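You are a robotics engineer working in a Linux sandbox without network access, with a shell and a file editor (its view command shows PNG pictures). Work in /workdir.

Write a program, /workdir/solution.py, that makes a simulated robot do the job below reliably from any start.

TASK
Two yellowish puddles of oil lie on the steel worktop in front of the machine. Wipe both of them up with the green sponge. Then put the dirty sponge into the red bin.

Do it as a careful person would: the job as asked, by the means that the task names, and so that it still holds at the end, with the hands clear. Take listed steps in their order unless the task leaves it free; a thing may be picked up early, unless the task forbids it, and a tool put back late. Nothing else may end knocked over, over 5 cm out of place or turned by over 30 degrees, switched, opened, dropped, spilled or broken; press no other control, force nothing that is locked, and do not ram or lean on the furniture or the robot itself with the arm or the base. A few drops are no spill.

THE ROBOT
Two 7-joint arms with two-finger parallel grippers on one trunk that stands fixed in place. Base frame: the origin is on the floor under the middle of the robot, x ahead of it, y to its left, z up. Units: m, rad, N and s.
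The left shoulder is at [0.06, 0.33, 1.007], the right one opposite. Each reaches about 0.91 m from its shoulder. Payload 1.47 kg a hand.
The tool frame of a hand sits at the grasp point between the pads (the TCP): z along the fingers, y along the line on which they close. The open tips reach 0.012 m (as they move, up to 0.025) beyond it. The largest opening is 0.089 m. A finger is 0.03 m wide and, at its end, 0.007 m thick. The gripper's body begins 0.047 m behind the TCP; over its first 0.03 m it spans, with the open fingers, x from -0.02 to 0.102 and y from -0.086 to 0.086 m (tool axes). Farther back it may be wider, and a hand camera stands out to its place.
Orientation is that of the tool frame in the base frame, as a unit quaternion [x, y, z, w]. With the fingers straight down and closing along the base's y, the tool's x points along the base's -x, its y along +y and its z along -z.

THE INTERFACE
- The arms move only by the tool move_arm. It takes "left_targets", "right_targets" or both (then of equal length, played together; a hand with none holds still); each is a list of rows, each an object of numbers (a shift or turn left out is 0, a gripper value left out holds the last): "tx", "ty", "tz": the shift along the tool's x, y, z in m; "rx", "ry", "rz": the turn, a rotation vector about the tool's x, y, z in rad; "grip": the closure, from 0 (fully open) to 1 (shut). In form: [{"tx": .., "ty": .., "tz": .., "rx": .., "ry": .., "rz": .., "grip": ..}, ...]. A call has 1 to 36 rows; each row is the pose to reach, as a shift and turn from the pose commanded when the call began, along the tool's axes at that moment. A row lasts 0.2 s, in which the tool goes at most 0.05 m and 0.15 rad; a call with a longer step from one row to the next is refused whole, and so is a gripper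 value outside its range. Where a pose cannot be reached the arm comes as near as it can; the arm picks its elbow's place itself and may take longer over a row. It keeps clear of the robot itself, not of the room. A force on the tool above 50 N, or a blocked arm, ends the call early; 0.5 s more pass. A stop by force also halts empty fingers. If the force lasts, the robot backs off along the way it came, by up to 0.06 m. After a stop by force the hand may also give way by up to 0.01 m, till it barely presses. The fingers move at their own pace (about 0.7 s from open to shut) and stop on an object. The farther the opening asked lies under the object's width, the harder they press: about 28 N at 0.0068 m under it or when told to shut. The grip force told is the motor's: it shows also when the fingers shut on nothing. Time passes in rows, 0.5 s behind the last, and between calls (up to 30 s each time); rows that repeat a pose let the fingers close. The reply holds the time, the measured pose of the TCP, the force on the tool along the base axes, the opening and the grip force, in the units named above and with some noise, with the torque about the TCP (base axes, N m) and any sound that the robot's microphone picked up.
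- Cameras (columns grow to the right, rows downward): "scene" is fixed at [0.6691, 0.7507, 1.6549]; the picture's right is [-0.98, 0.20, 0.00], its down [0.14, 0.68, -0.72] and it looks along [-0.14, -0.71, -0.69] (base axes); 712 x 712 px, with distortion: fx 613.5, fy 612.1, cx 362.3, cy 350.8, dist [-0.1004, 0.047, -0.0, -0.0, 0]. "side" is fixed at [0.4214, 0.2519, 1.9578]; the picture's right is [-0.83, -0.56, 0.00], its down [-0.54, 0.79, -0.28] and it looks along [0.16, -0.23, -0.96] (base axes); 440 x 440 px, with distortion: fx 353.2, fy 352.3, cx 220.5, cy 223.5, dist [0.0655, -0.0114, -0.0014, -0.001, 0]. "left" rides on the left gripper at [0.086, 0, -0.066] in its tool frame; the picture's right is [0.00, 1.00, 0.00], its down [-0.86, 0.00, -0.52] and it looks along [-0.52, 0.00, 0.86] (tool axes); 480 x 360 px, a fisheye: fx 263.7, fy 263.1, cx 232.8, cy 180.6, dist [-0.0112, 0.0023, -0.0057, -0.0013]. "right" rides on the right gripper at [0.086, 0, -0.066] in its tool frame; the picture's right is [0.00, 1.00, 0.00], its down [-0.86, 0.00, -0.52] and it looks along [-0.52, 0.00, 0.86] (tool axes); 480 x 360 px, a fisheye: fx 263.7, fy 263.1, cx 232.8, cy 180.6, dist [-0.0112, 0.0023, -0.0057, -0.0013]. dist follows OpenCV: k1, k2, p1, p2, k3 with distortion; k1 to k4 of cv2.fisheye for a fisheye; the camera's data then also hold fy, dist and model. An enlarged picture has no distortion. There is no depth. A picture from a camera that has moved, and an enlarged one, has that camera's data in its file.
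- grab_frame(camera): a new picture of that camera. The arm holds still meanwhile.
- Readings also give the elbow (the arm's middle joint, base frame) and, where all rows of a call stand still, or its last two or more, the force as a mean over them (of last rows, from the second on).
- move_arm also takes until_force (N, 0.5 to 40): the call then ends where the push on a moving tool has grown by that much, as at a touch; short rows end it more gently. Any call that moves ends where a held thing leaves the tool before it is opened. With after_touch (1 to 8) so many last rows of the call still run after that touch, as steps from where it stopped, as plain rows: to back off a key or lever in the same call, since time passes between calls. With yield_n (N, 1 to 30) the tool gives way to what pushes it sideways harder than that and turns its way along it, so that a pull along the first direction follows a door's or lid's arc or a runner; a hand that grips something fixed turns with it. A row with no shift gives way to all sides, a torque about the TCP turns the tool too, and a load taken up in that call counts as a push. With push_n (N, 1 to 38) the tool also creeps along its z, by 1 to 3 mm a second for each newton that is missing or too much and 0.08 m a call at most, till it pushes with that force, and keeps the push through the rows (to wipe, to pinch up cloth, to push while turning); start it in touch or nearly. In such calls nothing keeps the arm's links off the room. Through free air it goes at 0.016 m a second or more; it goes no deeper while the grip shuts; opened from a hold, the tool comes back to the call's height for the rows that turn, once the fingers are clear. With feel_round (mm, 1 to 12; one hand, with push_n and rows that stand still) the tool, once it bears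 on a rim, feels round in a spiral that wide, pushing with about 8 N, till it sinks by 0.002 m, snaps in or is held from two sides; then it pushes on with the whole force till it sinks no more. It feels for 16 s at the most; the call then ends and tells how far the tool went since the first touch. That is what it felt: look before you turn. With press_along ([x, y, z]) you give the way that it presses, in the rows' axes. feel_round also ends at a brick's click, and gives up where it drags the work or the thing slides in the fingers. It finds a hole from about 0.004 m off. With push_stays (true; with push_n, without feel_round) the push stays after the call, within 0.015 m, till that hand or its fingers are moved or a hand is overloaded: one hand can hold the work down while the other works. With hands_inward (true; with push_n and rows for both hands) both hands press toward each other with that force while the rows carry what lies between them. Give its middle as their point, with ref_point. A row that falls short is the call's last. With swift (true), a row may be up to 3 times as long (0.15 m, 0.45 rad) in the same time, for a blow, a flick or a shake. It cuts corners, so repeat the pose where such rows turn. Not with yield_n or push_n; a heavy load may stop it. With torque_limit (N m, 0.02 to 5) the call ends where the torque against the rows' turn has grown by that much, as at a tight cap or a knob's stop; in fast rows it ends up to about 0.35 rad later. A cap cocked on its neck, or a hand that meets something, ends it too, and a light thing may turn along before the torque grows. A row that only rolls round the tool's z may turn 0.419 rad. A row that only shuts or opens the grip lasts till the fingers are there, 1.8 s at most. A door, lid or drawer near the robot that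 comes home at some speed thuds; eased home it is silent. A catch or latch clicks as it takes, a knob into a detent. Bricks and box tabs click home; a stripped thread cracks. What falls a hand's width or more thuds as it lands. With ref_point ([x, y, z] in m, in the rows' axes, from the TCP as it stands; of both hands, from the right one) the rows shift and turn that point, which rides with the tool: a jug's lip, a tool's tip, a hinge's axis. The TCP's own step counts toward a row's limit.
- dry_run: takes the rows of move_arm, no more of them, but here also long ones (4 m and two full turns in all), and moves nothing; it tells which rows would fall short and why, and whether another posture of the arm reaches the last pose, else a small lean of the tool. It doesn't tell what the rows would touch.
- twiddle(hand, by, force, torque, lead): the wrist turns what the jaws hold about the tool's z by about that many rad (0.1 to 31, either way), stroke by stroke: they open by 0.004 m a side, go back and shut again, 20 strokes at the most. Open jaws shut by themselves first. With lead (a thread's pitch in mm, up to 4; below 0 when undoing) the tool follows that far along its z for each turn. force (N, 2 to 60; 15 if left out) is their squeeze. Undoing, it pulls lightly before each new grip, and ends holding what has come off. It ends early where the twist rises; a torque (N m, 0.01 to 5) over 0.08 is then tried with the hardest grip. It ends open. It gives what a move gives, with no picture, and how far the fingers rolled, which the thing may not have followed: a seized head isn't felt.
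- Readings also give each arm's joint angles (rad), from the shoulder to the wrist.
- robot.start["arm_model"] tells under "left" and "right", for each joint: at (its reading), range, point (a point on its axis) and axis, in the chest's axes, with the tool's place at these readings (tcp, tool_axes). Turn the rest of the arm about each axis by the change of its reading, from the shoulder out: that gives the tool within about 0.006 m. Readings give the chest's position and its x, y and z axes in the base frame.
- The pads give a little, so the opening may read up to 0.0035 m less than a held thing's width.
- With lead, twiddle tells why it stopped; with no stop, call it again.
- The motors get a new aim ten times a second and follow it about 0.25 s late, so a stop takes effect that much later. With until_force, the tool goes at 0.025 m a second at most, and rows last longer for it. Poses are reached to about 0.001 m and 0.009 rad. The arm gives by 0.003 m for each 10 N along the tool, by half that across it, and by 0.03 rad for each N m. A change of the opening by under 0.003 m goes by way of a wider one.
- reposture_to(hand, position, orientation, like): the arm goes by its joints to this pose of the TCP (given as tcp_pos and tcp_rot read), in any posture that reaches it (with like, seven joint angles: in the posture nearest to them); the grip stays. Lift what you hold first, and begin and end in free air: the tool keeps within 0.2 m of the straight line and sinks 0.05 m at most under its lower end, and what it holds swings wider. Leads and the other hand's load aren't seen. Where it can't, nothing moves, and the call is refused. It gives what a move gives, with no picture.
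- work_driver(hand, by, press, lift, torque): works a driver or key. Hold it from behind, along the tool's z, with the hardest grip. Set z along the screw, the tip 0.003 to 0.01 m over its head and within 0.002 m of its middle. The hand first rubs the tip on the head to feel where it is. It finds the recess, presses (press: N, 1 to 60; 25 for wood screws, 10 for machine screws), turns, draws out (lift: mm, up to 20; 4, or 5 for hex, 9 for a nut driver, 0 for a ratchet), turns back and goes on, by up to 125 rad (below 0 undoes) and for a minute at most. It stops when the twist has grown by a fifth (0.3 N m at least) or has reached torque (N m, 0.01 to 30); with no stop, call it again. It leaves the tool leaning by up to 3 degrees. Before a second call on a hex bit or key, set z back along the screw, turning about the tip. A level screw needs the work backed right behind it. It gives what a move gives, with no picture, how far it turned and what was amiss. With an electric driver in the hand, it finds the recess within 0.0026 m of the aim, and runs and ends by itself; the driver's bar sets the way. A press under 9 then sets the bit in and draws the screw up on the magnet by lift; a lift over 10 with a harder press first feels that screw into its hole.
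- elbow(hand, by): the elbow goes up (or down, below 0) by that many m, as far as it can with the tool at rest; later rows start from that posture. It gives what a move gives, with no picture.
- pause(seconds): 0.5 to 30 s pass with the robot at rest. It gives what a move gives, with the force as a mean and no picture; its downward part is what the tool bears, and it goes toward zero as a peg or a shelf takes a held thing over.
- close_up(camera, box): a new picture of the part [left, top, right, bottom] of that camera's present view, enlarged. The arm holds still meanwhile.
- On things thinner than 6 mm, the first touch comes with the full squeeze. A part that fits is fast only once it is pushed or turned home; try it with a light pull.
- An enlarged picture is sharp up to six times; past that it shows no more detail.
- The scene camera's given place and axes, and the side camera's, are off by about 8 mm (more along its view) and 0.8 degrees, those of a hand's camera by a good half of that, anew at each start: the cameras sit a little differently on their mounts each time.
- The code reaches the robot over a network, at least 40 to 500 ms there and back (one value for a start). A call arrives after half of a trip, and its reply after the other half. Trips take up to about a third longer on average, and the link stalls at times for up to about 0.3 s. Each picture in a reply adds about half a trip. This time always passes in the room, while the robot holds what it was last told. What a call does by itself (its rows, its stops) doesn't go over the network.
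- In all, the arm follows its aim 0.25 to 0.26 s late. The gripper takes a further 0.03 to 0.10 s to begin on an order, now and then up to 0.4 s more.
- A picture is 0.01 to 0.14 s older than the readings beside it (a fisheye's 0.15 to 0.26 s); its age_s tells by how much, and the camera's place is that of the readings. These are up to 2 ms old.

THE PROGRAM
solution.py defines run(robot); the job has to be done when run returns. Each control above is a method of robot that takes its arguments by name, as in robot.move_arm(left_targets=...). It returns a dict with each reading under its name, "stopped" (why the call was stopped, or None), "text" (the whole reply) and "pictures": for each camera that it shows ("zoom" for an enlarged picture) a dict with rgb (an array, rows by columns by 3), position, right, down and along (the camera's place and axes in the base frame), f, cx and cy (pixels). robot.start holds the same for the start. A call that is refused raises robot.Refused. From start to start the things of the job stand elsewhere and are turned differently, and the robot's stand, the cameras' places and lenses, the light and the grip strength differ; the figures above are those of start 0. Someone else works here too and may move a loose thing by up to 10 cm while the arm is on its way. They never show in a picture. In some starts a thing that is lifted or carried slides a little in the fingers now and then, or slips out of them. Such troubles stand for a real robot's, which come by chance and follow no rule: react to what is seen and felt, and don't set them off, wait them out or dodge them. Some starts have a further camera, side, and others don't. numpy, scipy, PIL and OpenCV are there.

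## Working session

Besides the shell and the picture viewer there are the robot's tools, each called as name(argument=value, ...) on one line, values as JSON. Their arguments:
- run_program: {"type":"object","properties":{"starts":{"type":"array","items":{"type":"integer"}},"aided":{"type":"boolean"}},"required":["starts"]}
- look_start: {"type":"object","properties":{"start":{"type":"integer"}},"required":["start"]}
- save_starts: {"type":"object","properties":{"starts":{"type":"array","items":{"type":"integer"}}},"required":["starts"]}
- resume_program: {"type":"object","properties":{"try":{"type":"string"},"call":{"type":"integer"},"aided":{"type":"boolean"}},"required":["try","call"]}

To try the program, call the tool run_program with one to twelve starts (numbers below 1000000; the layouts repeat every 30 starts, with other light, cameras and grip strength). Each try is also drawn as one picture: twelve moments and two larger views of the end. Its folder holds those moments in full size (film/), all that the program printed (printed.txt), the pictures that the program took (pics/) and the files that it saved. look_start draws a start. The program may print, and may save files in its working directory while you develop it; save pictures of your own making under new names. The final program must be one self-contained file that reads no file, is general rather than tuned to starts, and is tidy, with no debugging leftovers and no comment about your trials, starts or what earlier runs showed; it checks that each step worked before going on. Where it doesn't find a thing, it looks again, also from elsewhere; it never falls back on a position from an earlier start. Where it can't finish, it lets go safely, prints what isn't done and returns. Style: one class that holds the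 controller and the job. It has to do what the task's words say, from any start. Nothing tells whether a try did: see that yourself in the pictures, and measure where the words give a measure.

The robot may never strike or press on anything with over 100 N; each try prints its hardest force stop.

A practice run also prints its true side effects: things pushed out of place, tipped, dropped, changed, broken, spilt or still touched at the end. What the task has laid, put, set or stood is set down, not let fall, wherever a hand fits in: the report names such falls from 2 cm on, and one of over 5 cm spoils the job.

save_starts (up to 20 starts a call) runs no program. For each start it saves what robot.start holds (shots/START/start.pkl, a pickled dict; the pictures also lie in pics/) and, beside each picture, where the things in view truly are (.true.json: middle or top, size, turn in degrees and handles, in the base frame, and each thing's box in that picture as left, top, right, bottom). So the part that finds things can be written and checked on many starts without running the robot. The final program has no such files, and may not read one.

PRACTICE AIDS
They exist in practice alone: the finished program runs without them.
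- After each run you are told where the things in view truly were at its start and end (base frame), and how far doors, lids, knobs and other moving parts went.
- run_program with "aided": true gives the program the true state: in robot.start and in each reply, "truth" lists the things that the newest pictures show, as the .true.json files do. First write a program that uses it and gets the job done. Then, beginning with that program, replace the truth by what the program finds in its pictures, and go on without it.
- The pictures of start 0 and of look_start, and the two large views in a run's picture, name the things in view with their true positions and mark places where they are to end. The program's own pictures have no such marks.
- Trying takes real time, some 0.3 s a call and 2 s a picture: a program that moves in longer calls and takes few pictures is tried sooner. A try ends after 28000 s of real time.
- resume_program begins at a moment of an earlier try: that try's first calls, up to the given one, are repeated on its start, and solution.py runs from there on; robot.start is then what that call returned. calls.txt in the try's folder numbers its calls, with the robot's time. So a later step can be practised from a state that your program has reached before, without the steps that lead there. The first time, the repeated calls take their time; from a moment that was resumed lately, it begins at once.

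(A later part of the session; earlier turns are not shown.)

```bash
cd /workdir && cat dev.py stress3.py && cat endview.py && cat mock.py
```

```text
class Dev(SpongeJob):
    def __init__(self, robot):
        super().__init__(robot)
        self.n = 0
        self.true = {}

    def say(self, *a):
        with open('log.txt', 'a') as f: print('%6.1f' % self.state['time'], *a, file=f)

    def tp(self, r):
        for t in r.get('truth') or []:
            if t['name'] == 'sponge':
                c = np.array(t['corners']); e = max([c[1, :2] - c[0, :2], c[2, :2] - c[1, :2]], key=np.linalg.norm)
                self.true['sponge'] = np.r_[t['centre'][:2], np.arctan2(e[1], e[0]), t['centre'][2]]
            elif 'bin' in t['name']:
                self.true['bin'] = np.r_[t['centre'][:2], np.radians(t['yaw'] + 90), t['centre'][2]]

    def err(self, thing, p):
        t = self.true.get(thing)
        if t is None: return ''
        return 'ERR %.1f %.1f mm %.1f deg' % (*(1000 * (p[:2] - t[:2])), np.degrees(self.wrap(2 * (p[2] - t[2])) / 2))

    def picture(self, camera):
        r = self.robot.grab_frame(camera=camera); self.tp(r); self.n += 1
        return dict(r['pictures'][camera], camera=camera, n=self.n)

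    def move(self, hand, *w, **k):
        ok = super().move(hand, *w, **k); s = self.state; p = self.pose(hand)
        self.say(' move', hand[0], p.round(3).tolist(), 'off', (1000 * (p - w[-1])[:3]).round().tolist(), round(float(np.abs(p - w[-1])[3:].max()), 2), 'F', s[hand + '_ft_force'], 'w', s[hand + '_width'], s[hand + '_grasp_force'], [x for x in k if x != 'speed'] or '', (s['stopped'] or '')[:90])
        return ok

    def set_fingers(self, hand, o):
        super().set_fingers(hand, o); s = self.state
        self.say(' fingers', hand, o, s[hand + '_width'], s[hand + '_grasp_force'], s[hand + '_ft_force'], s['stopped'] or '')

    def spot(self, thing, pictures, near=None):
        s = super().spot(thing, pictures, near)
        self.say('spot', thing, pictures[0].get('n'), s and (s['place'].round(3).tolist(), round(s['score'], 2), self.err(thing, s['place'])))
        return s

    def survey(self, hand, thing, guess):
        p = super().survey(hand, thing, guess)
        self.say('SURVEY', thing, p.round(3), self.err(thing, p), 'mount', (1000 * self.mount[hand]).round(1))
        return p

    def bin_moved(self):
        m = super().bin_moved(); self.say('bin moved', m, self.err('bin', self.bin)); return m

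    def overlap_with_grip(self, hand):
        o = super().overlap_with_grip(hand); t = self.true.get('sponge')
        self.say('overlap %.2f' % o, 'pic', self.n, '' if t is None else (1000 * ((t[[0, 1, 3]] - self.pose(hand)[:3]) @ self.axes(self.pose(hand)) - self.held_sponge(self.grip).mean(0))).round())
        return o

    def sponge_is_above(self, hand, height):
        outline, green = self.green_at(hand, self.standing(self.shape["sponge"] + [0, 0, height], self.sponge))
        r = green.sum() / max(outline.sum(), 1)
        self.say('ABOVE %.3f ratio %.2f' % (height, r), 'pic', self.n)
        return r > 1

    def sponge_is_in_bin(self):
        r = super().sponge_is_in_bin(); self.say('IN BIN', r); return r

    def oil_patches(self, picture, least):
        ps = super().oil_patches(picture, least)
        self.say('oil', picture['camera'], picture.get('n'), [(p.mean(0).round(3).tolist(), len(p)) for p in ps])
        return ps

    def plan_placement(self):
        g, e, p = super().plan_placement(); self.say("PLAN", np.round(g, 3), p.round(3), 'drop %.3f' % (self.carried(p, self.held_sponge(g))[:, 2].mean() - self.top - 0.02)); return g, e, p

    def pick(self, hand, grip):
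        ok = super().pick(hand, grip); self.say('PICK', hand, ok, 'top %.4f' % self.top); return ok

    def zoom(self):
        if not self.puddles: return
        pts = np.array([[*(p + d), self.top] for p in self.puddles for d in ((-.09, -.09), (.09, .09), (-.09, .09), (.09, -.09))])
        P = [p for p in self.first_pictures if p['camera'] == 'scene'][0]
        uv = self.pixels(P, pts); c = (uv.min(0) + uv.max(0)) / 2; h = np.ptp(uv, axis=0).max() / 2
        self.robot.close_up(camera='scene', box=[int(max(c[0] - h, 0)), int(max(c[1] - h, 0)), int(min(c[0] + h, 711)), int(min(c[1] + h, 711))])

    def oil_left(self):
        self.zoom(); return super().oil_left()

    def run(self):
        super().run(); self.zoom()
        if self.puddles: self.oil_left()


def run(robot):
    Dev(robot).run()


class Drop(Dev):
    dropped = False

    def travel(self, hand, goal):
        if hand == self.holder == 'right' and not self.dropped:
            self.dropped = True
            r = np.random.default_rng(int(abs(self.first_pictures[0]['position'][0]) * 1e6))
            want = r.uniform(0.04, 0.06) if r.uniform() < .6 else r.uniform(0.0, 0.04)
            here = self.pose(hand)
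            way = np.linspace(self.raised(here, goal[2] - here[2]), goal, 200)
            mids = self.carried(way, self.held_sponge(self.grip)).mean(1); mids[:, 2] = self.top
            k = np.argmax(self.gap_outside_bin(mids) < want)
            self.move(hand, way[0], way[k])
            self.say('INJECT DROP at gap %.3f' % want)
            self.set_fingers(hand, OPEN); self.set_fingers(hand, HOLD)
        return super().travel(hand, goal)

    def nudge(self, hand):
        self.say('NUDGE', self.sponge.round(3), 'true', self.true.get('sponge').round(3))
        super().nudge(hand)
        self.picture('right'); self.say('NUDGED', self.tumbled, self.sponge.round(3), 'true', self.true.get('sponge').round(3))

    def wipe_up_oil(self):
        self.find_puddles(); self.take_for_wiping(); self.todo.remove("wipe up the oil")

    def zoom(self): pass
    def oil_left(self): pass


def run(robot):
    Drop(robot).run()
"""Before/after plan views of the puddle area from the program's own right-hand pictures."""
import sys,glob,os,types,re
from lib import *
import job
from mont import mont
def views(d):
    n=int(d.split('start')[1])
    J=job.SpongeJob(types.SimpleNamespace(start=load(n%30)))
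    files=sorted(glob.glob(d+'/pics/*_right.png'))[1:]
    pics=[dict(loadpic(f),camera='right') for f in files]
    for p in pics:
        for k in('position','right','down','along'): p[k]=np.array(p[k])
    high=[p for p in pics if p['position'][2]>1.2]
    before=high[3];pa=J.oil_patches(before,8e-4);c=np.mean([q.mean(0) for q in pa],0)
    after=high[4]
    # the check after wiping is the first high view after the wipe
    out=[]
    for p in (before,after):
        im=top(p,xr=(c[0]-.15,c[0]+.15),yr=(c[1]-.17,c[1]+.17),res=0.001)
        out.append(im)
    im=np.hstack(out);cv2.putText(im,str(n),(5,25),0,0.9,(0,0,255),2)
    print(n,len(pa),'left',len(J.oil_patches(after,3e-5)))
    return im
if __name__=='__main__':
    ds=sorted(glob.glob('runs/%s_start*'%sys.argv[1]),key=lambda d:int(d.split('start')[1]))
    mont([views(d) for d in ds],'m1.png',3,520)
    ends=[cv2.imread(sorted(glob.glob(d+'/pics/*_right.png'))[-1]) for d in ds]
    mont(ends,'m2.png',4,380)
"""Crude kinematic stand-in for the robot, for checking the program's logic offline."""
import sys,types,time,importlib
from lib import *
from scipy.spatial.transform import Rotation as Rot
import job
from t_rough import tplace
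TOP=.82
def Rz(a): return Rot.from_euler('z',a).as_matrix()
def hitbox(o,d,c,R,h):
    o=(o-c)@R;d=d@R
    with np.errstate(divide='ignore',invalid='ignore'):
        a=(-h-o)/d;b=(h-o)/d
    t0=np.minimum(a,b).max(-1);t1=np.maximum(a,b).min(-1)
    return np.where((t0<t1)&(t0>0),t0,np.inf)
class Mock:
    class Refused(Exception): pass
    def __init__(s,i,seed=0,events=(),verbose=False,side=True):
        s.start=load(i);s.rng=np.random.default_rng(seed+100*i);s.v=verbose
        if not side: del s.start['pictures']['side']
        s.G=job.SpongeJob(types.SimpleNamespace(start=s.start));T=tplace(truth(i))
        s.bin=T['bin'];s.sp=(np.r_[T['sponge'][:2],TOP+.016],Rz(T['sponge'][2]));s.held=None
        P=[p for p in s.G.first_pictures if p['camera']=='right'][0]
        cs=[p.mean(0) for p in s.G.oil_patches(P,8e-4) if abs(p.mean(0)[1])<.25][:2]
        s.edge=min(c[0] for c in cs)-.1
        s.grid=np.moveaxis(np.mgrid[.3:1.1:.002,-.6:.6:.002],0,-1)
        s.oil=sum((np.linalg.norm(s.grid-c,axis=-1)<.036)*1. for c in cs)
        s.p={h:np.array(s.start[h+'_tcp_pos']) for h in('left','right')}
        s.R={h:Rot.from_quat(s.start[h+'_tcp_rot']).as_matrix() for h in s.p}
        s.yaw={h:s.G.pose(h)[3] for h in s.p};s.w={h:.089 for h in s.p};s.t=0;s.log=[];s.events=list(events);s.n=0;s.pics=0
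        s.err={c:s.rng.normal(size=6)*([.003]*3+[.005]*3) for c in s.start['pictures']};s.rays={};s.mingap=1;s.carry=0;s.drop=None
    def note(s,m):
        if m not in s.log[-3:]: s.log.append(m)
        if s.v: print('   ##',m)
    def reply(s,stop=None):
        r={'stopped':stop,'time':s.t,'text':''}
        for h in s.p:
            r[h+'_tcp_pos']=list(s.p[h]);r[h+'_tcp_rot']=list(Rot.from_matrix(s.R[h]).as_quat())
            r[h+'_joint angles']=[0]*6+[s.G.roll_sign[h]*(s.yaw[h]-s.G.azimuth(h,s.p[h]))]
            r[h+'_grasp_force']=6.5 if s.held and s.held[0]==h else .3;r[h+'_width']=s.w[h];r[h+'_ft_force']=[0,0,0];r[h+'_torque']=[0,0,0]
        return r
    def inbin(s,X):
        l=(X-[*s.bin[:2],TOP])@Rz(s.bin[2]);return l
    def settle(s,why):
        c,R=s.sp;l=s.inbin(c);inside=abs(l[0])<.11 and abs(l[1])<.07
        z=TOP+.016+.004*inside;s.drop=c[2]-z
        if s.drop>.015 or why=='slip': s.note('%s drop %.3f %s'%(why,s.drop,'in bin' if inside else ''))
        c=np.r_[c[:2],z]
        if not inside and abs(l[0])<.16 and abs(l[1])<.12:
            l[1]=np.sign(l[1])*.135;c=np.r_[(Rz(s.bin[2])@l)[:2]+s.bin[:2],z]
        s.sp=(c,Rz(np.arctan2(R[1,0],R[0,0])));s.held=None
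    def contact(s,h):
        H=s.G.hull[min(s.G.hull,key=lambda o:abs(o-s.w[h]))]@s.R[h].T+s.p[h];out=[]
        if H[:,2].min()<TOP: out.append('table')
        def wall(X):
            l=s.inbin(X);a,b=np.abs(l[:,0]),np.abs(l[:,1])
            side=np.maximum(np.minimum(.108-a,.071-b),np.maximum(a-.117,b-.0745));up=l[:,2]-.122
            return np.where((side>0)&(up>0),np.hypot(side,up),np.maximum(side,up)).min()
        g=wall(H);s.mingap=min(s.mingap,g)
        if g<0: out.append('bin')
        if s.held and s.held[0]==h:
            S=np.array([(a,b,c) for a in(-1,0,1) for b in(-1,1) for c in(-1,1)])*job.SPONGE/2@s.sp[1].T+s.sp[0]
            l=s.inbin(s.sp[0]);fl=TOP+.004*(abs(l[0])<.11 and abs(l[1])<.07)
            if S[:,2].min()<fl-.001: out.append('sponge-floor')
            if wall(S)<-.001: out.append('sponge-bin')
        elif not s.held and (np.abs((H-s.sp[0])@s.sp[1])<job.SPONGE/2-.001).all(1).any() and s.w[h]>.06: out.append('sponge')
        o='left' if h=='right' else 'right'
        if np.linalg.norm((s.p[h]-s.p[o])[:2])<.17: out.append('other hand')
        return out
    def event(s,h):
        for e in list(s.events):
            kind=e[0]
            if kind=='sponge' and h==e[1] and not s.held and np.linalg.norm(s.p[h]-s.sp[0])<e[2]:
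                for _ in range(100):
                    a=s.rng.uniform(0,7);c=s.sp[0]+s.rng.uniform(.03,.1)*np.r_[np.cos(a),np.sin(a),0]
                    l=s.inbin(c)
                    if s.edge+.05<c[0]<s.edge+.28 and (abs(l[0])>.18 or abs(l[1])>.135): break
                s.sp=(c,s.sp[1]@Rz(s.rng.uniform(-.4,.4)))
            elif kind=='bin' and h=='right' and (s.held or not e[1]) and np.linalg.norm(s.p[h]-[*s.bin[:2],TOP+.06])<e[2]:
                for _ in range(100):
                    a=s.rng.uniform(0,7);c=s.bin+np.r_[s.rng.uniform(.02,.1)*np.r_[np.cos(a),np.sin(a)],s.rng.uniform(-.3,.3)]
                    if s.edge+.09<c[0]<.87 and -.46<c[1]<min(s.bin[1],-.25): break
                s.bin=c
            elif kind=='slip' and s.held and s.held[0]==h==e[1] and s.carry>e[2]:
                s.events.remove(e);s.settle('slip');return 'slipped'
            else: continue
            s.events.remove(e);s.note('moved '+kind)
    def move_arm(s,until_force=None,push_n=None,press_along=None,**k):
        (key,rows),=k.items();h=key.split('_')[0];s.n+=1
        assert 1<=len(rows)<=36,len(rows)
        p0,R0=s.p[h].copy(),s.R[h].copy();T=[(p0,R0)]
        for r in rows:
            T.append((p0+R0@[r.get(a,0) for a in('tx','ty','tz')],R0@Rot.from_rotvec([r.get(a,0) for a in('rx','ry','rz')]).as_matrix()))
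            if np.linalg.norm(T[-1][0]-T[-2][0])>.05 or Rot.from_matrix(T[-2][1].T@T[-1][1]).magnitude()>.15: raise s.Refused('step too long')
        s.t+=.8
        if 'grip' in rows[0]:
            w=.089*(1-rows[0]['grip']);s.t+=.6
            if w<.05 and not s.held:
                l=(s.sp[0]-s.p[h])@s.R[h];ang=abs(s.sp[1][:,0]@s.R[h][:,1])
                if abs(l[1])<.016 and abs(l[0])<.04 and l[2]<.04 and ang<.4:
                    s.note('grip %s y %.1f mm, %.0f deg'%(h,l[1]*1000,np.degrees(ang)));l[1]=0;s.held=(h,l-.003*s.R[h][2],s.R[h].T@s.sp[1]);s.carry=0
                else: s.note('missed')
            elif w>.06 and s.held and s.held[0]==h: s.settle('release')
            s.w[h]=w;return s.reply()
        for (a,Ra),(b,Rb) in zip(T,T[1:]):
            n=5 if until_force else 2;s.t+=.2
            for f in np.arange(1,n+1)/n:
                s.p[h]=a+(b-a)*f;s.R[h]=Rb;q=s.G.make_pose(h,s.p[h],Rb,s.yaw[h]-s.G.azimuth(h,s.p[h]));s.yaw[h]=q[3]
                if abs(q[3]-s.G.azimuth(h,q))>3.6: s.note('J7 limit')
                if s.G.overreach(h,q)>.009: s.note('overreach '+h)
                if s.held and s.held[0]==h:
                    s.sp=(s.p[h]+Rb@s.held[1],Rb@s.held[2]);s.carry+=np.linalg.norm(b-a)/n
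                    if push_n:
                        l=np.abs((s.grid-s.sp[0][:2])@s.sp[1][:2,:2]);s.oil=np.maximum(s.oil-((l[...,0]<.043)&(l[...,1]<.028))*np.linalg.norm(b-a)/n/.04,0)
                c=s.contact(h)
                if until_force and c:
                    if set(c)-{'table','sponge-floor'}: s.note('guard '+str(c))
                    return s.reply('force')
                if set(c)-{'sponge-floor','sponge'} and b[2]<=a[2]+1e-4: s.note('HIT '+str(c))
                if s.event(h): return s.reply('slipped')
        return s.reply()
    def close_up(s,**k): return {}
    def grab_frame(s,camera):
        p=dict(s.start['pictures'][camera]);s.t+=.3;s.pics+=1
        if camera in s.p:
            R=s.R[camera];p['position']=s.p[camera]+R@job.CAMERA;a=np.arctan2(.52,.86)
            p['right'],p['down'],p['along']=R@[0,1,0],R@[-np.cos(a),0,-np.sin(a)],R@[-np.sin(a),0,np.cos(a)]
        H,W=p['rgb'].shape[:2]
        if camera not in s.rays: s.rays[camera]=s.G.rays(p,np.moveaxis(np.mgrid[:W,:H],0,-1).transpose(1,0,2).reshape(-1,2)).astype(np.float32)
        F=np.array([p['right'],p['down'],p['along']]);e=s.err[camera];o=p['position']+e[:3]@F;d=s.rays[camera]@(cv2.Rodrigues(e[3:])[0].T@F)
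        t=(TOP-o[2])/np.minimum(d[:,2],-1e-3);X=o+d*t[:,None];im=np.full((H*W,3),120.)
        on=(X[:,0]>s.edge)&(X[:,0]<s.edge+np.where(X[:,1]>-.15,.33,.6));im[on]=195
        ij=np.clip(((X[:,:2]-[.3,-.6])/.002).round().astype(int),0,np.array(s.oil.shape)-1);im[s.oil[ij[:,0],ij[:,1]]>.05]=(172,170,140)
        def box(c,R,h):
            out=np.full(len(d),np.inf);v=c-o;near=d@v>np.sqrt(max(v@v-h@h,0));out[near]=hitbox(o,d[near],c,R,h);return out
        tb=np.min([box(np.r_[s.bin[:2],TOP+z],Rz(s.bin[2]),np.r_[(job.BIN_FOOT+(job.BIN_RIM-job.BIN_FOOT)*f)/2-.001,hh]) for z,f,hh in((.02,0,.02),(.06,.4,.02),(.101,.9,.021))],0)
        m=np.isfinite(tb);im[m]=(170,50,45);l=s.inbin(o+d[m]*tb[m,None]);k=np.flatnonzero(m)[(l[:,2]>.121)&(abs(l[:,0])<.11)&(abs(l[:,1])<.07)];tb[k]=np.inf
        ts=box(*s.sp,job.SPONGE/2-.001);im[ts<tb]=(45,85,50)
        if camera in s.p:
            for sy in(1,-1):
                tf=box(s.p[camera]+R@[0,sy*(s.w[camera]/2+.005),-.012],R,np.array([.015,.005,.028]));im[tf<np.minimum(ts,tb)]=25
        p['rgb']=np.clip(cv2.GaussianBlur(im.reshape(H,W,3),(0,0),.6)+s.rng.normal(size=(H,W,3))*1.5,0,255).astype(np.uint8)
        if s.v>1: cv2.imwrite('/tmp/mock_%03d_%s.png'%(s.pics,camera),p['rgb'][:,:,::-1])
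        return {'pictures':{camera:p},'stopped':None}
def trial(i,seed=0,events=(),**k):
    m=Mock(i,seed,events,**k);t=time.time();J=job.SpongeJob(m);J.run();l=m.inbin(m.sp[0])
    ok=abs(l[0])<.11 and abs(l[1])<.07 and not m.held and m.oil.max()<.05
    print(i,'OK ' if ok else 'BAD','t %.0f calls %d pics %d cpu %.0f gap %.3f binerr %.1f'%(m.t,m.n,m.pics,time.time()-t,m.mingap,1000*J.apart(J.bin,m.bin)),m.log,m.events or '',flush=True)
if __name__=='__main__':
    for i in eval(sys.argv[1]): trial(i,events=eval(sys.argv[2]) if len(sys.argv)>2 else ())
```

```bash
cd /workdir && cat job.py dev.py stress3.py > solution.py && python3 -c "import ast;ast.parse(open('solution.py').read())"
```

```text
(no output)
```

run_program(starts=[20,22,29,21,0,3,6,7], aided=true)

```text
start 20: the program ran to its end; ended at 157 s after 104 calls; force stops 0; side effects: sponge was laid on the spill, not wiped over it; picture: runs/019_start20/film.png
truly, at the start (base frame, m): sponge middle [0.642, 0.202, 0.836]; reject bin middle [0.709, -0.302, 0.882], turned -105.0 degrees
truly, at the end (base frame, m): sponge middle [0.72, -0.292, 0.84]; reject bin middle [0.708, -0.307, 0.882], turned -105.0 degrees
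truly, parts that move: gauge plunger slides from 0 (shut) to 45 (open) mm: -0 at the start, -0 to -0 on the way, -0 at the end; reset button slides from 0 (shut) to 4 (open) mm: -0 at the start, -0 to -0 on the way, -0 at the end
Done: the oil is wiped up and the sponge is in the bin.

start 22: the program ran to its end; ended at 115 s after 66 calls; force stops 0; side effects: sponge was dropped, not set down; sponge was let fall 14 cm into its place; picture: runs/019_start22/film.png
truly, at the start (base frame, m): sponge middle [0.735, 0.291, 0.836]; reject bin middle [0.672, -0.445, 0.882], turned 72.0 degrees
truly, at the end (base frame, m): sponge middle [0.658, -0.301, 0.836]; reject bin middle [0.672, -0.445, 0.882], turned 72.0 degrees; red cap middle [0.611, 0.579, 0.83], turned -90.0 degrees
truly, parts that move: gauge plunger slides from 0 (shut) to 45 (open) mm: -0 at the start, -0 to -0 on the way, -0 at the end; outfeed guard slides from 0 (shut) to 380 (open) mm: 0 at the start, 0 to 0 on the way, 0 at the end; reset button slides from 0 (shut) to 4 (open) mm: -0 at the start, -0 to -0 on the way, -0 at the end; emergency stop button slides from 0 (shut) to 8 (open) mm: 0 at the start, 0 to 0 on the way, 0 at the end; cycle button slides from 0 (shut) to 4 (open) mm: -0 at the start, -0 to -0 on the way, -0 at the end; fill button slides from 0 (shut) to 4 (open) mm: -0 at the start, -0 to -0 on the way, -0 at the end; dose dial turns from 0 (shut) to 90 (open) degrees: 0 at the start, 0 to 0 on the way, 0 at the end; head up button slides from 0 (shut) to 4 (open) mm: -0 at the start, -0 to -0 on the way, -0 at the end
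Stopped: the sponge lies where the hand cannot get at it
Not done: put the sponge into the bin

start 29: the program ran to its end; ended at 160 s after 102 calls; force stops 0; side effects: none; picture: runs/019_start29/film.png
truly, at the start (base frame, m): sponge middle [0.59, 0.419, 0.836]; reject bin middle [0.634, -0.242, 0.882], turned -119.0 degrees
truly, at the end (base frame, m): sponge middle [0.645, -0.233, 0.84]; reject bin middle [0.634, -0.242, 0.882], turned -119.0 degrees; gauge plunger middle [0.8, -0.45, 1.096], slid to -0.0 (shut 0.0, open 0.045)
truly, parts that move: gauge plunger slides from 0 (shut) to 45 (open) mm: -0 at the start, -0 to -0 on the way, -0 at the end; outfeed guard slides from 0 (shut) to 380 (open) mm: 0 at the start, 0 to 0 on the way, 0 at the end; reset button slides from 0 (shut) to 4 (open) mm: -0 at the start, -0 to -0 on the way, -0 at the end; cycle button slides from 0 (shut) to 4 (open) mm: -0 at the start, -0 to -0 on the way, -0 at the end; emergency stop button slides from 0 (shut) to 8 (open) mm: 0 at the start, 0 to 0 on the way, 0 at the end; fill button slides from 0 (shut) to 4 (open) mm: -0 at the start, -0 to -0 on the way, -0 at the end; dose dial turns from 0 (shut) to 90 (open) degrees: 0 at the start, 0 to 0 on the way, 0 at the end; head up button slides from 0 (shut) to 4 (open) mm: -0 at the start, -0 to -0 on the way, -0 at the end
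Done: the oil is wiped up and the sponge is in the bin.

start 21: the program ran to its end; ended at 155 s after 102 calls; force stops 0; side effects: none; picture: runs/019_start21/film.png
truly, at the start (base frame, m): sponge middle [0.639, 0.298, 0.836]; reject bin middle [0.762, -0.195, 0.882], turned -178.0 degrees
truly, at the end (base frame, m): sponge middle [0.775, -0.196, 0.84]; reject bin middle [0.762, -0.195, 0.883], turned -178.0 degrees
truly, parts that move: gauge plunger slides from 0 (shut) to 45 (open) mm: -0 at the start, -0 to -0 on the way, -0 at the end; outfeed guard slides from 0 (shut) to 380 (open) mm: 0 at the start, 0 to 0 on the way, 0 at the end; reset button slides from 0 (shut) to 4 (open) mm: -0 at the start, -0 to -0 on the way, -0 at the end; cycle button slides from 0 (shut) to 4 (open) mm: -0 at the start, -0 to -0 on the way, -0 at the end; emergency stop button slides from 0 (shut) to 8 (open) mm: 0 at the start, 0 to 0 on the way, 0 at the end
Done: the oil is wiped up and the sponge is in the bin.

start 0: the program ran to its end; ended at 196 s after 102 calls; force stops 0; side effects: sponge was laid on the spill, not wiped over it; picture: runs/019_start0/film.png
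truly, at the start (base frame, m): sponge middle [0.586, 0.387, 0.836]; reject bin middle [0.756, -0.264, 0.882], turned 135.0 degrees
truly, at the end (base frame, m): sponge middle [0.763, -0.277, 0.84]; reject bin middle [0.756, -0.264, 0.882], turned 135.0 degrees; red cap middle [0.561, 0.629, 0.83], turned -90.0 degrees; gauge plunger middle [0.8, -0.5, 1.096], slid to -0.0 (shut 0.0, open 0.045)
truly, parts that move: gauge plunger slides from 0 (shut) to 45 (open) mm: -0 at the start, -0 to -0 on the way, -0 at the end; outfeed guard slides from 0 (shut) to 380 (open) mm: 0 at the start, 0 to 0 on the way, 0 at the end; reset button slides from 0 (shut) to 4 (open) mm: -0 at the start, -0 to -0 on the way, -0 at the end; cycle button slides from 0 (shut) to 4 (open) mm: -0 at the start, -0 to -0 on the way, -0 at the end; emergency stop button slides from 0 (shut) to 8 (open) mm: 0 at the start, 0 to 0 on the way, 0 at the end; fill button slides from 0 (shut) to 4 (open) mm: -0 at the start, -0 to -0 on the way, -0 at the end; dose dial turns from 0 (shut) to 90 (open) degrees: 0 at the start, 0 to 0 on the way, 0 at the end; head up button slides from 0 (shut) to 4 (open) mm: -0 at the start, -0 to -0 on the way, -0 at the end
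Done: the oil is wiped up and the sponge is in the bin.

start 3: the program ran to its end; ended at 137 s after 91 calls; force stops 0; side effects: sponge was dropped, not set down; sponge was laid on the spill, not wiped over it; sponge was let fall 14 cm into its place; picture: runs/019_start3/film.png
truly, at the start (base frame, m): sponge middle [0.792, 0.484, 0.836]; reject bin middle [0.853, -0.221, 0.882], turned -98.0 degrees
truly, at the end (base frame, m): sponge middle [0.763, -0.093, 0.836]; reject bin middle [0.853, -0.221, 0.882], turned -98.0 degrees
truly, parts that move: gauge plunger slides from 0 (shut) to 45 (open) mm: -0 at the start, -0 to -0 on the way, -0 at the end; outfeed guard slides from 0 (shut) to 380 (open) mm: 0 at the start, 0 to 0 on the way, 0 at the end; reset button slides from 0 (shut) to 4 (open) mm: -0 at the start, -0 to -0 on the way, -0 at the end; cycle button slides from 0 (shut) to 4 (open) mm: -0 at the start, -0 to -0 on the way, -0 at the end; emergency stop button slides from 0 (shut) to 8 (open) mm: 0 at the start, 0 to 0 on the way, 0 at the end; fill button slides from 0 (shut) to 4 (open) mm: -0 at the start, -0 to -0 on the way, -0 at the end; dose dial turns from 0 (shut) to 90 (open) degrees: 0 at the start, 0 to 0 on the way, 0 at the end; head up button slides from 0 (shut) to 4 (open) mm: -0 at the start, -0 to -0 on the way, -0 at the end
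Stopped: the sponge lies where the hand cannot get at it
Not done: put the sponge into the bin

start 6: the program ran to its end; ended at 164 s after 102 calls; force stops 0; side effects: none; picture: runs/019_start6/film.png
truly, at the start (base frame, m): sponge middle [0.607, 0.342, 0.836]; reject bin middle [0.614, -0.465, 0.882], turned 16.0 degrees
truly, at the end (base frame, m): sponge middle [0.626, -0.457, 0.84]; reject bin middle [0.614, -0.465, 0.882], turned 16.0 degrees; red cap middle [0.611, 0.579, 0.83], turned -90.0 degrees
truly, parts that move: gauge plunger slides from 0 (shut) to 45 (open) mm: -0 at the start, -0 to -0 on the way, -0 at the end; check scale tare button slides from 0 (shut) to 2 (open) mm: -0 at the start, -0 to -0 on the way, -0 at the end; reset button slides from 0 (shut) to 4 (open) mm: -0 at the start, -0 to -0 on the way, -0 at the end; cycle button slides from 0 (shut) to 4 (open) mm: -0 at the start, -0 to -0 on the way, -0 at the end; emergency stop button slides from 0 (shut) to 8 (open) mm: 0 at the start, 0 to 0 on the way, 0 at the end; fill button slides from 0 (shut) to 4 (open) mm: -0 at the start, -0 to -0 on the way, -0 at the end; dose dial turns from 0 (shut) to 90 (open) degrees: 0 at the start, 0 to 0 on the way, 0 at the end; head up button slides from 0 (shut) to 4 (open) mm: -0 at the start, -0 to -0 on the way, -0 at the end
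Done: the oil is wiped up and the sponge is in the bin.

start 7: the program ran to its end; ended at 191 s after 102 calls; force stops 0; side effects: none; picture: runs/019_start7/film.png
truly, at the start (base frame, m): sponge middle [0.528, 0.4, 0.836]; reject bin middle [0.758, -0.188, 0.882], turned -106.0 degrees
truly, at the end (base frame, m): sponge middle [0.755, -0.174, 0.84]; reject bin middle [0.758, -0.188, 0.882], turned -106.0 degrees; gauge plunger middle [0.8, -0.45, 1.096], slid to -0.0 (shut 0.0, open 0.045)
truly, parts that move: gauge plunger slides from 0 (shut) to 45 (open) mm: -0 at the start, -0 to -0 on the way, -0 at the end; outfeed guard slides from 0 (shut) to 380 (open) mm: 0 at the start, 0 to 0 on the way, 0 at the end; reset button slides from 0 (shut) to 4 (open) mm: -0 at the start, -0 to -0 on the way, -0 at the end; cycle button slides from 0 (shut) to 4 (open) mm: -0 at the start, -0 to -0 on the way, -0 at the end; emergency stop button slides from 0 (shut) to 8 (open) mm: 0 at the start, 0 to 0 on the way, 0 at the end
Done: the oil is wiped up and the sponge is in the bin.
```

```bash
cd /workdir && for s in 20 22 29 21 0 3 6 7; do echo == $s; grep -E "INJECT|NUDGE|PICK|IN BIN|moved True|SURVEY" runs/019_start$s/log.txt; done; echo; sed -n '/INJECT/,$p' runs/019_start22/log.txt | cut -c1-220; echo; sed -n '/INJECT/,$p' runs/019_start3/log.txt | cut -c1-220
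```

```text
== 20
  25.2 SURVEY bin [ 0.71  -0.303 -0.262] ERR 0.8 -1.0 mm -0.0 deg mount [ 3.4  0.  -7.  -0.4  5.9  1.4]
  42.7 SURVEY sponge [0.642 0.202 0.837] ERR -0.3 0.4 mm -0.7 deg mount [-0.7 -1.4 -2.8  1.4 -1.1  2.8]
  53.2 PICK left True top 0.8202
  82.2 PICK right True top 0.8201
  85.0 INJECT DROP at gap 0.039
  94.1 IN BIN False
 100.8 NUDGE [ 0.744 -0.093  1.286] true [ 0.744 -0.092 -1.854  0.836]
 115.9 NUDGED False [ 0.716 -0.022  0.329] true [ 0.738 -0.033 -1.727  0.836]
 119.1 IN BIN False
 135.6 PICK right True top 0.8201
 154.2 IN BIN True
== 22
  26.9 SURVEY bin [ 0.672 -0.444  2.833] ERR 0.5 0.6 mm 0.3 deg mount [ 2.  -6.1 -4.4  4.4 -1.8 -0.3]
  46.9 SURVEY sponge [0.736 0.291 1.389] ERR 0.6 -0.3 mm -0.1 deg mount [ 0.6  0.8 -3.5 -1.6  2.3  1.4]
  58.9 PICK left True top 0.8201
  91.8 PICK right True top 0.8203
  95.1 INJECT DROP at gap 0.054
 105.2 IN BIN False
 111.8 NUDGE [ 0.657 -0.3    0.583] true [ 0.658 -0.301 -2.554  0.836]
== 29
  25.5 SURVEY bin [ 0.635 -0.241 -0.503] ERR 1.3 0.6 mm 0.2 deg mount [ 2.6 -3.6 -2.  -7.  -2.5  1.2]
  43.0 SURVEY sponge [0.59  0.419 1.379] ERR -0.1 0.1 mm 0.6 deg mount [-2.6  1.9 -2.  -5.  -6.1  2.2]
  53.7 PICK left True top 0.8202
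  83.8 PICK right True top 0.8203
  86.4 INJECT DROP at gap 0.056
  95.4 IN BIN False
 101.5 NUDGE [ 0.615 -0.068  3.577] true [ 0.615 -0.07  -2.713  0.836]
 118.1 NUDGED False [ 0.628 -0.005  2.008] true [ 0.609  0.005 -2.753  0.836]
 122.5 IN BIN False
 139.6 PICK right True top 0.8204
 157.8 IN BIN True
== 21
  26.2 SURVEY bin [ 0.763 -0.195  1.613] ERR 0.7 -0.2 mm 0.4 deg mount [-1.6 -4.   1.8  3.2  2.7 -1.4]
  43.5 SURVEY sponge [0.639 0.297 1.535] ERR 0.2 -1.4 mm -0.2 deg mount [-2.1 -1.5  1.7 -2.2 -0.5  5. ]
  54.1 PICK left True top 0.8201
  83.9 PICK right True top 0.8202
  85.9 INJECT DROP at gap 0.055
  93.7 IN BIN False
  99.9 NUDGE [ 0.674 -0.029  0.019] true [ 0.675 -0.03  -3.13   0.836]
 115.6 NUDGED False [0.675 0.031 1.768] true [ 0.64   0.044 -3.086  0.836]
 119.3 IN BIN False
 134.7 PICK right True top 0.8203
 152.1 IN BIN True
== 0
  31.1 SURVEY bin [ 0.757 -0.264  0.784] ERR 0.7 -0.4 mm -0.1 deg mount [ 3.5 -2.8  1.3  3.7 -1.   1.3]
  52.4 SURVEY sponge [ 0.585  0.386 -0.189] ERR -1.3 -0.7 mm 0.1 deg mount [ 0.3  0.8 -4.7 -0.4  0.3  1.4]
  66.8 PICK left True top 0.8202
 103.5 PICK right True top 0.8203
 106.7 INJECT DROP at gap 0.058
 116.7 IN BIN False
 125.2 NUDGE [ 0.687 -0.156 -0.469] true [ 0.687 -0.156  2.668  0.836]
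 144.5 NUDGED False [ 0.679 -0.096  2.101] true [ 0.641 -0.097  2.688  0.836]
 150.3 IN BIN False
 170.5 PICK right True top 0.8202
 192.4 IN BIN True
== 3
  26.8 SURVEY bin [ 0.853 -0.221 -0.14 ] ERR -0.2 0.3 mm 0.0 deg mount [ 1.5 -3.9  0.1  4.3 13.8  6.9]
  45.4 SURVEY sponge [0.792 0.485 1.709] ERR -0.1 0.6 mm -0.4 deg mount [-0.8 -0.1  5.   0.6 -1.7  5.3]
  56.1 PICK left False top 0.8195
  89.0 PICK left True top 0.8202
 117.7 PICK right True top 0.8202
 120.1 INJECT DROP at gap 0.038
 127.4 IN BIN False
 133.8 NUDGE [ 0.762 -0.093  0.117] true [ 0.763 -0.093 -3.03   0.836]
== 6
  26.5 SURVEY bin [ 0.615 -0.465  1.849] ERR 0.7 -0.3 mm -0.1 deg mount [ 2.7  2.  -5.1 -0.5  2.8  1.1]
  45.1 SURVEY sponge [0.606 0.342 1.134] ERR -1.2 0.2 mm -0.4 deg mount [ 0.1 -1.1 -5.1  5.5 -1.9  0.6]
  56.5 PICK left True top 0.8203
  88.3 PICK right True top 0.8202
  91.4 INJECT DROP at gap 0.056
  99.6 IN BIN False
 106.1 NUDGE [ 0.622 -0.282  3.303] true [ 0.622 -0.282 -2.995  0.836]
 122.3 NUDGED False [ 0.618 -0.191 -0.705] true [ 0.625 -0.211 -2.962  0.836]
 125.7 IN BIN False
 143.2 PICK right True top 0.8200
 162.1 IN BIN True
== 7
  29.6 SURVEY bin [ 0.757 -0.188 -0.269] ERR -1.0 0.0 mm 0.6 deg mount [ -3.5  -0.8  -1.6   3.  -10.2  -4. ]
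  50.4 SURVEY sponge [0.528 0.4   1.679] ERR 0.1 0.4 mm -0.2 deg mount [ 0.5  2.2 -1.6 -3.5  0.4  0.4]
  63.4 PICK left True top 0.8203
  99.6 PICK right True top 0.8202
 102.6 INJECT DROP at gap 0.056
 113.7 IN BIN False
 122.7 NUDGE [ 0.649 -0.025  0.47 ] true [ 0.651 -0.025 -2.668  0.836]
 140.6 NUDGED False [ 0.62   0.06  -0.313] true [ 0.629  0.018 -2.643  0.836]
 144.5 IN BIN False
 165.1 PICK right True top 0.8203
 187.3 IN BIN True

  95.1 INJECT DROP at gap 0.054
  96.4  fingers right 0.089 0.0889 0.1 [0.5, 0.5, 0.3] 
  97.7  fingers right 0.045 0.045 0.1 [-0.1, -0.5, 0.0] 
  99.9  move r [0.668, -0.439, 0.993, 1.267, 0.098, 0.311] off [-1.0, -1.0, 0.0] 0.0 F [0.2, 0.3, 0.1] w 0.045 0.1  
  99.9 ABOVE 0.058 ratio 0.00 pic 21
 101.6  fingers right 0.089 0.0889 0.3 [0.2, -0.6, -0.4] 
 105.2  move r [0.592, -0.428, 1.133, -0.183, 0.462, -0.089] off [1.0, 1.0, 1.0] 0.0 F [-0.6, 0.3, 0.1] w 0.0889 0.1  
 105.2 IN BIN False
 105.2 PLAN [ 0.329 -0.014  0.   ] [ 0.676 -0.416  0.858  1.262  0.1    0.314] drop 0.000
 105.2 bin moved False ERR 0.5 0.6 mm 0.3 deg
 109.6  move r [0.583, -0.436, 1.131, -0.204, 0.461, -0.09] off [0.0, -0.0, -1.0] 0.0 F [-0.1, 0.4, -0.3] w 0.0889 0.0  
 109.6 spot sponge 25 ([0.655, -0.3, -0.217], np.float64(0.49), 'ERR -3.0 0.7 mm -46.1 deg')
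 111.8  move r [0.573, -0.304, 1.132, 0.049, 0.47, 0.018] off [0.0, 0.0, 0.0] 0.01 F [-0.1, -0.8, -0.1] w 0.0889 0.1  
 111.8 spot sponge 26 ([0.657, -0.3, 0.583], np.float64(0.76), 'ERR -0.7 0.6 mm -0.3 deg')
 111.8 NUDGE [ 0.657 -0.3    0.583] true [ 0.658 -0.301 -2.554  0.836]
 114.4  move r [0.371, -0.397, 1.151, -0.0, 0.0, 0.01] off [1.0, -1.0, 0.0] 0.01 F [0.2, -0.6, 0.4] w 0.0889 0.2  

 120.1 INJECT DROP at gap 0.038
 121.3  fingers right 0.089 0.0888 0.1 [-0.6, -1.4, 0.1] 
 122.4  fingers right 0.045 0.0449 0.1 [-0.3, -0.2, 0.5] 
 124.1  move r [0.834, -0.219, 0.999, 0.738, 0.417, 0.142] off [3.0, -1.0, 1.0] 0.01 F [0.0, -0.1, 0.6] w 0.0449 0.1  
 124.1 ABOVE 0.060 ratio 0.00 pic 27
 125.5  fingers right 0.089 0.0882 0.0 [-0.1, 1.0, 0.0] 
 127.4  move r [0.772, -0.231, 1.133, 0.138, 0.469, 0.067] off [0.0, 1.0, 1.0] 0.0 F [0.0, -0.2, 0.0] w 0.0882 0.2  
 127.4 IN BIN False
 127.4 PLAN [ 0.415 -0.009  0.   ] [ 0.86  -0.208  0.863  0.737  0.422  0.147] drop 0.005
 127.4 bin moved False ERR -0.2 0.3 mm 0.0 deg
 131.8  move r [0.747, -0.238, 1.132, 0.132, 0.471, 0.063] off [-0.0, 0.0, -0.0] 0.0 F [-0.7, 0.0, -0.8] w 0.0882 0.0  
 131.8 spot sponge 31 ([0.761, -0.094, 0.162], np.float64(0.74), 'ERR -2.3 -1.1 mm 2.9 deg')
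 133.8  move r [0.681, -0.118, 1.132, 0.32, 0.447, 0.146] off [-1.0, 2.0, -0.0] 0.0 F [-0.2, -0.2, 0.1] w 0.0882 0.1  
 133.8 spot sponge 32 ([0.762, -0.093, 0.117], np.float64(0.87), 'ERR -1.2 0.0 mm 0.3 deg')
 133.8 NUDGE [ 0.762 -0.093  0.117] true [ 0.763 -0.093 -3.03   0.836]
 137.0  move r [0.37, -0.399, 1.149, 0.008, 0.002, 0.002] off [0.0, -3.0, -1.0] 0.01 F [-0.2, -0.3, -0.8] w 0.0882 0.0  
```

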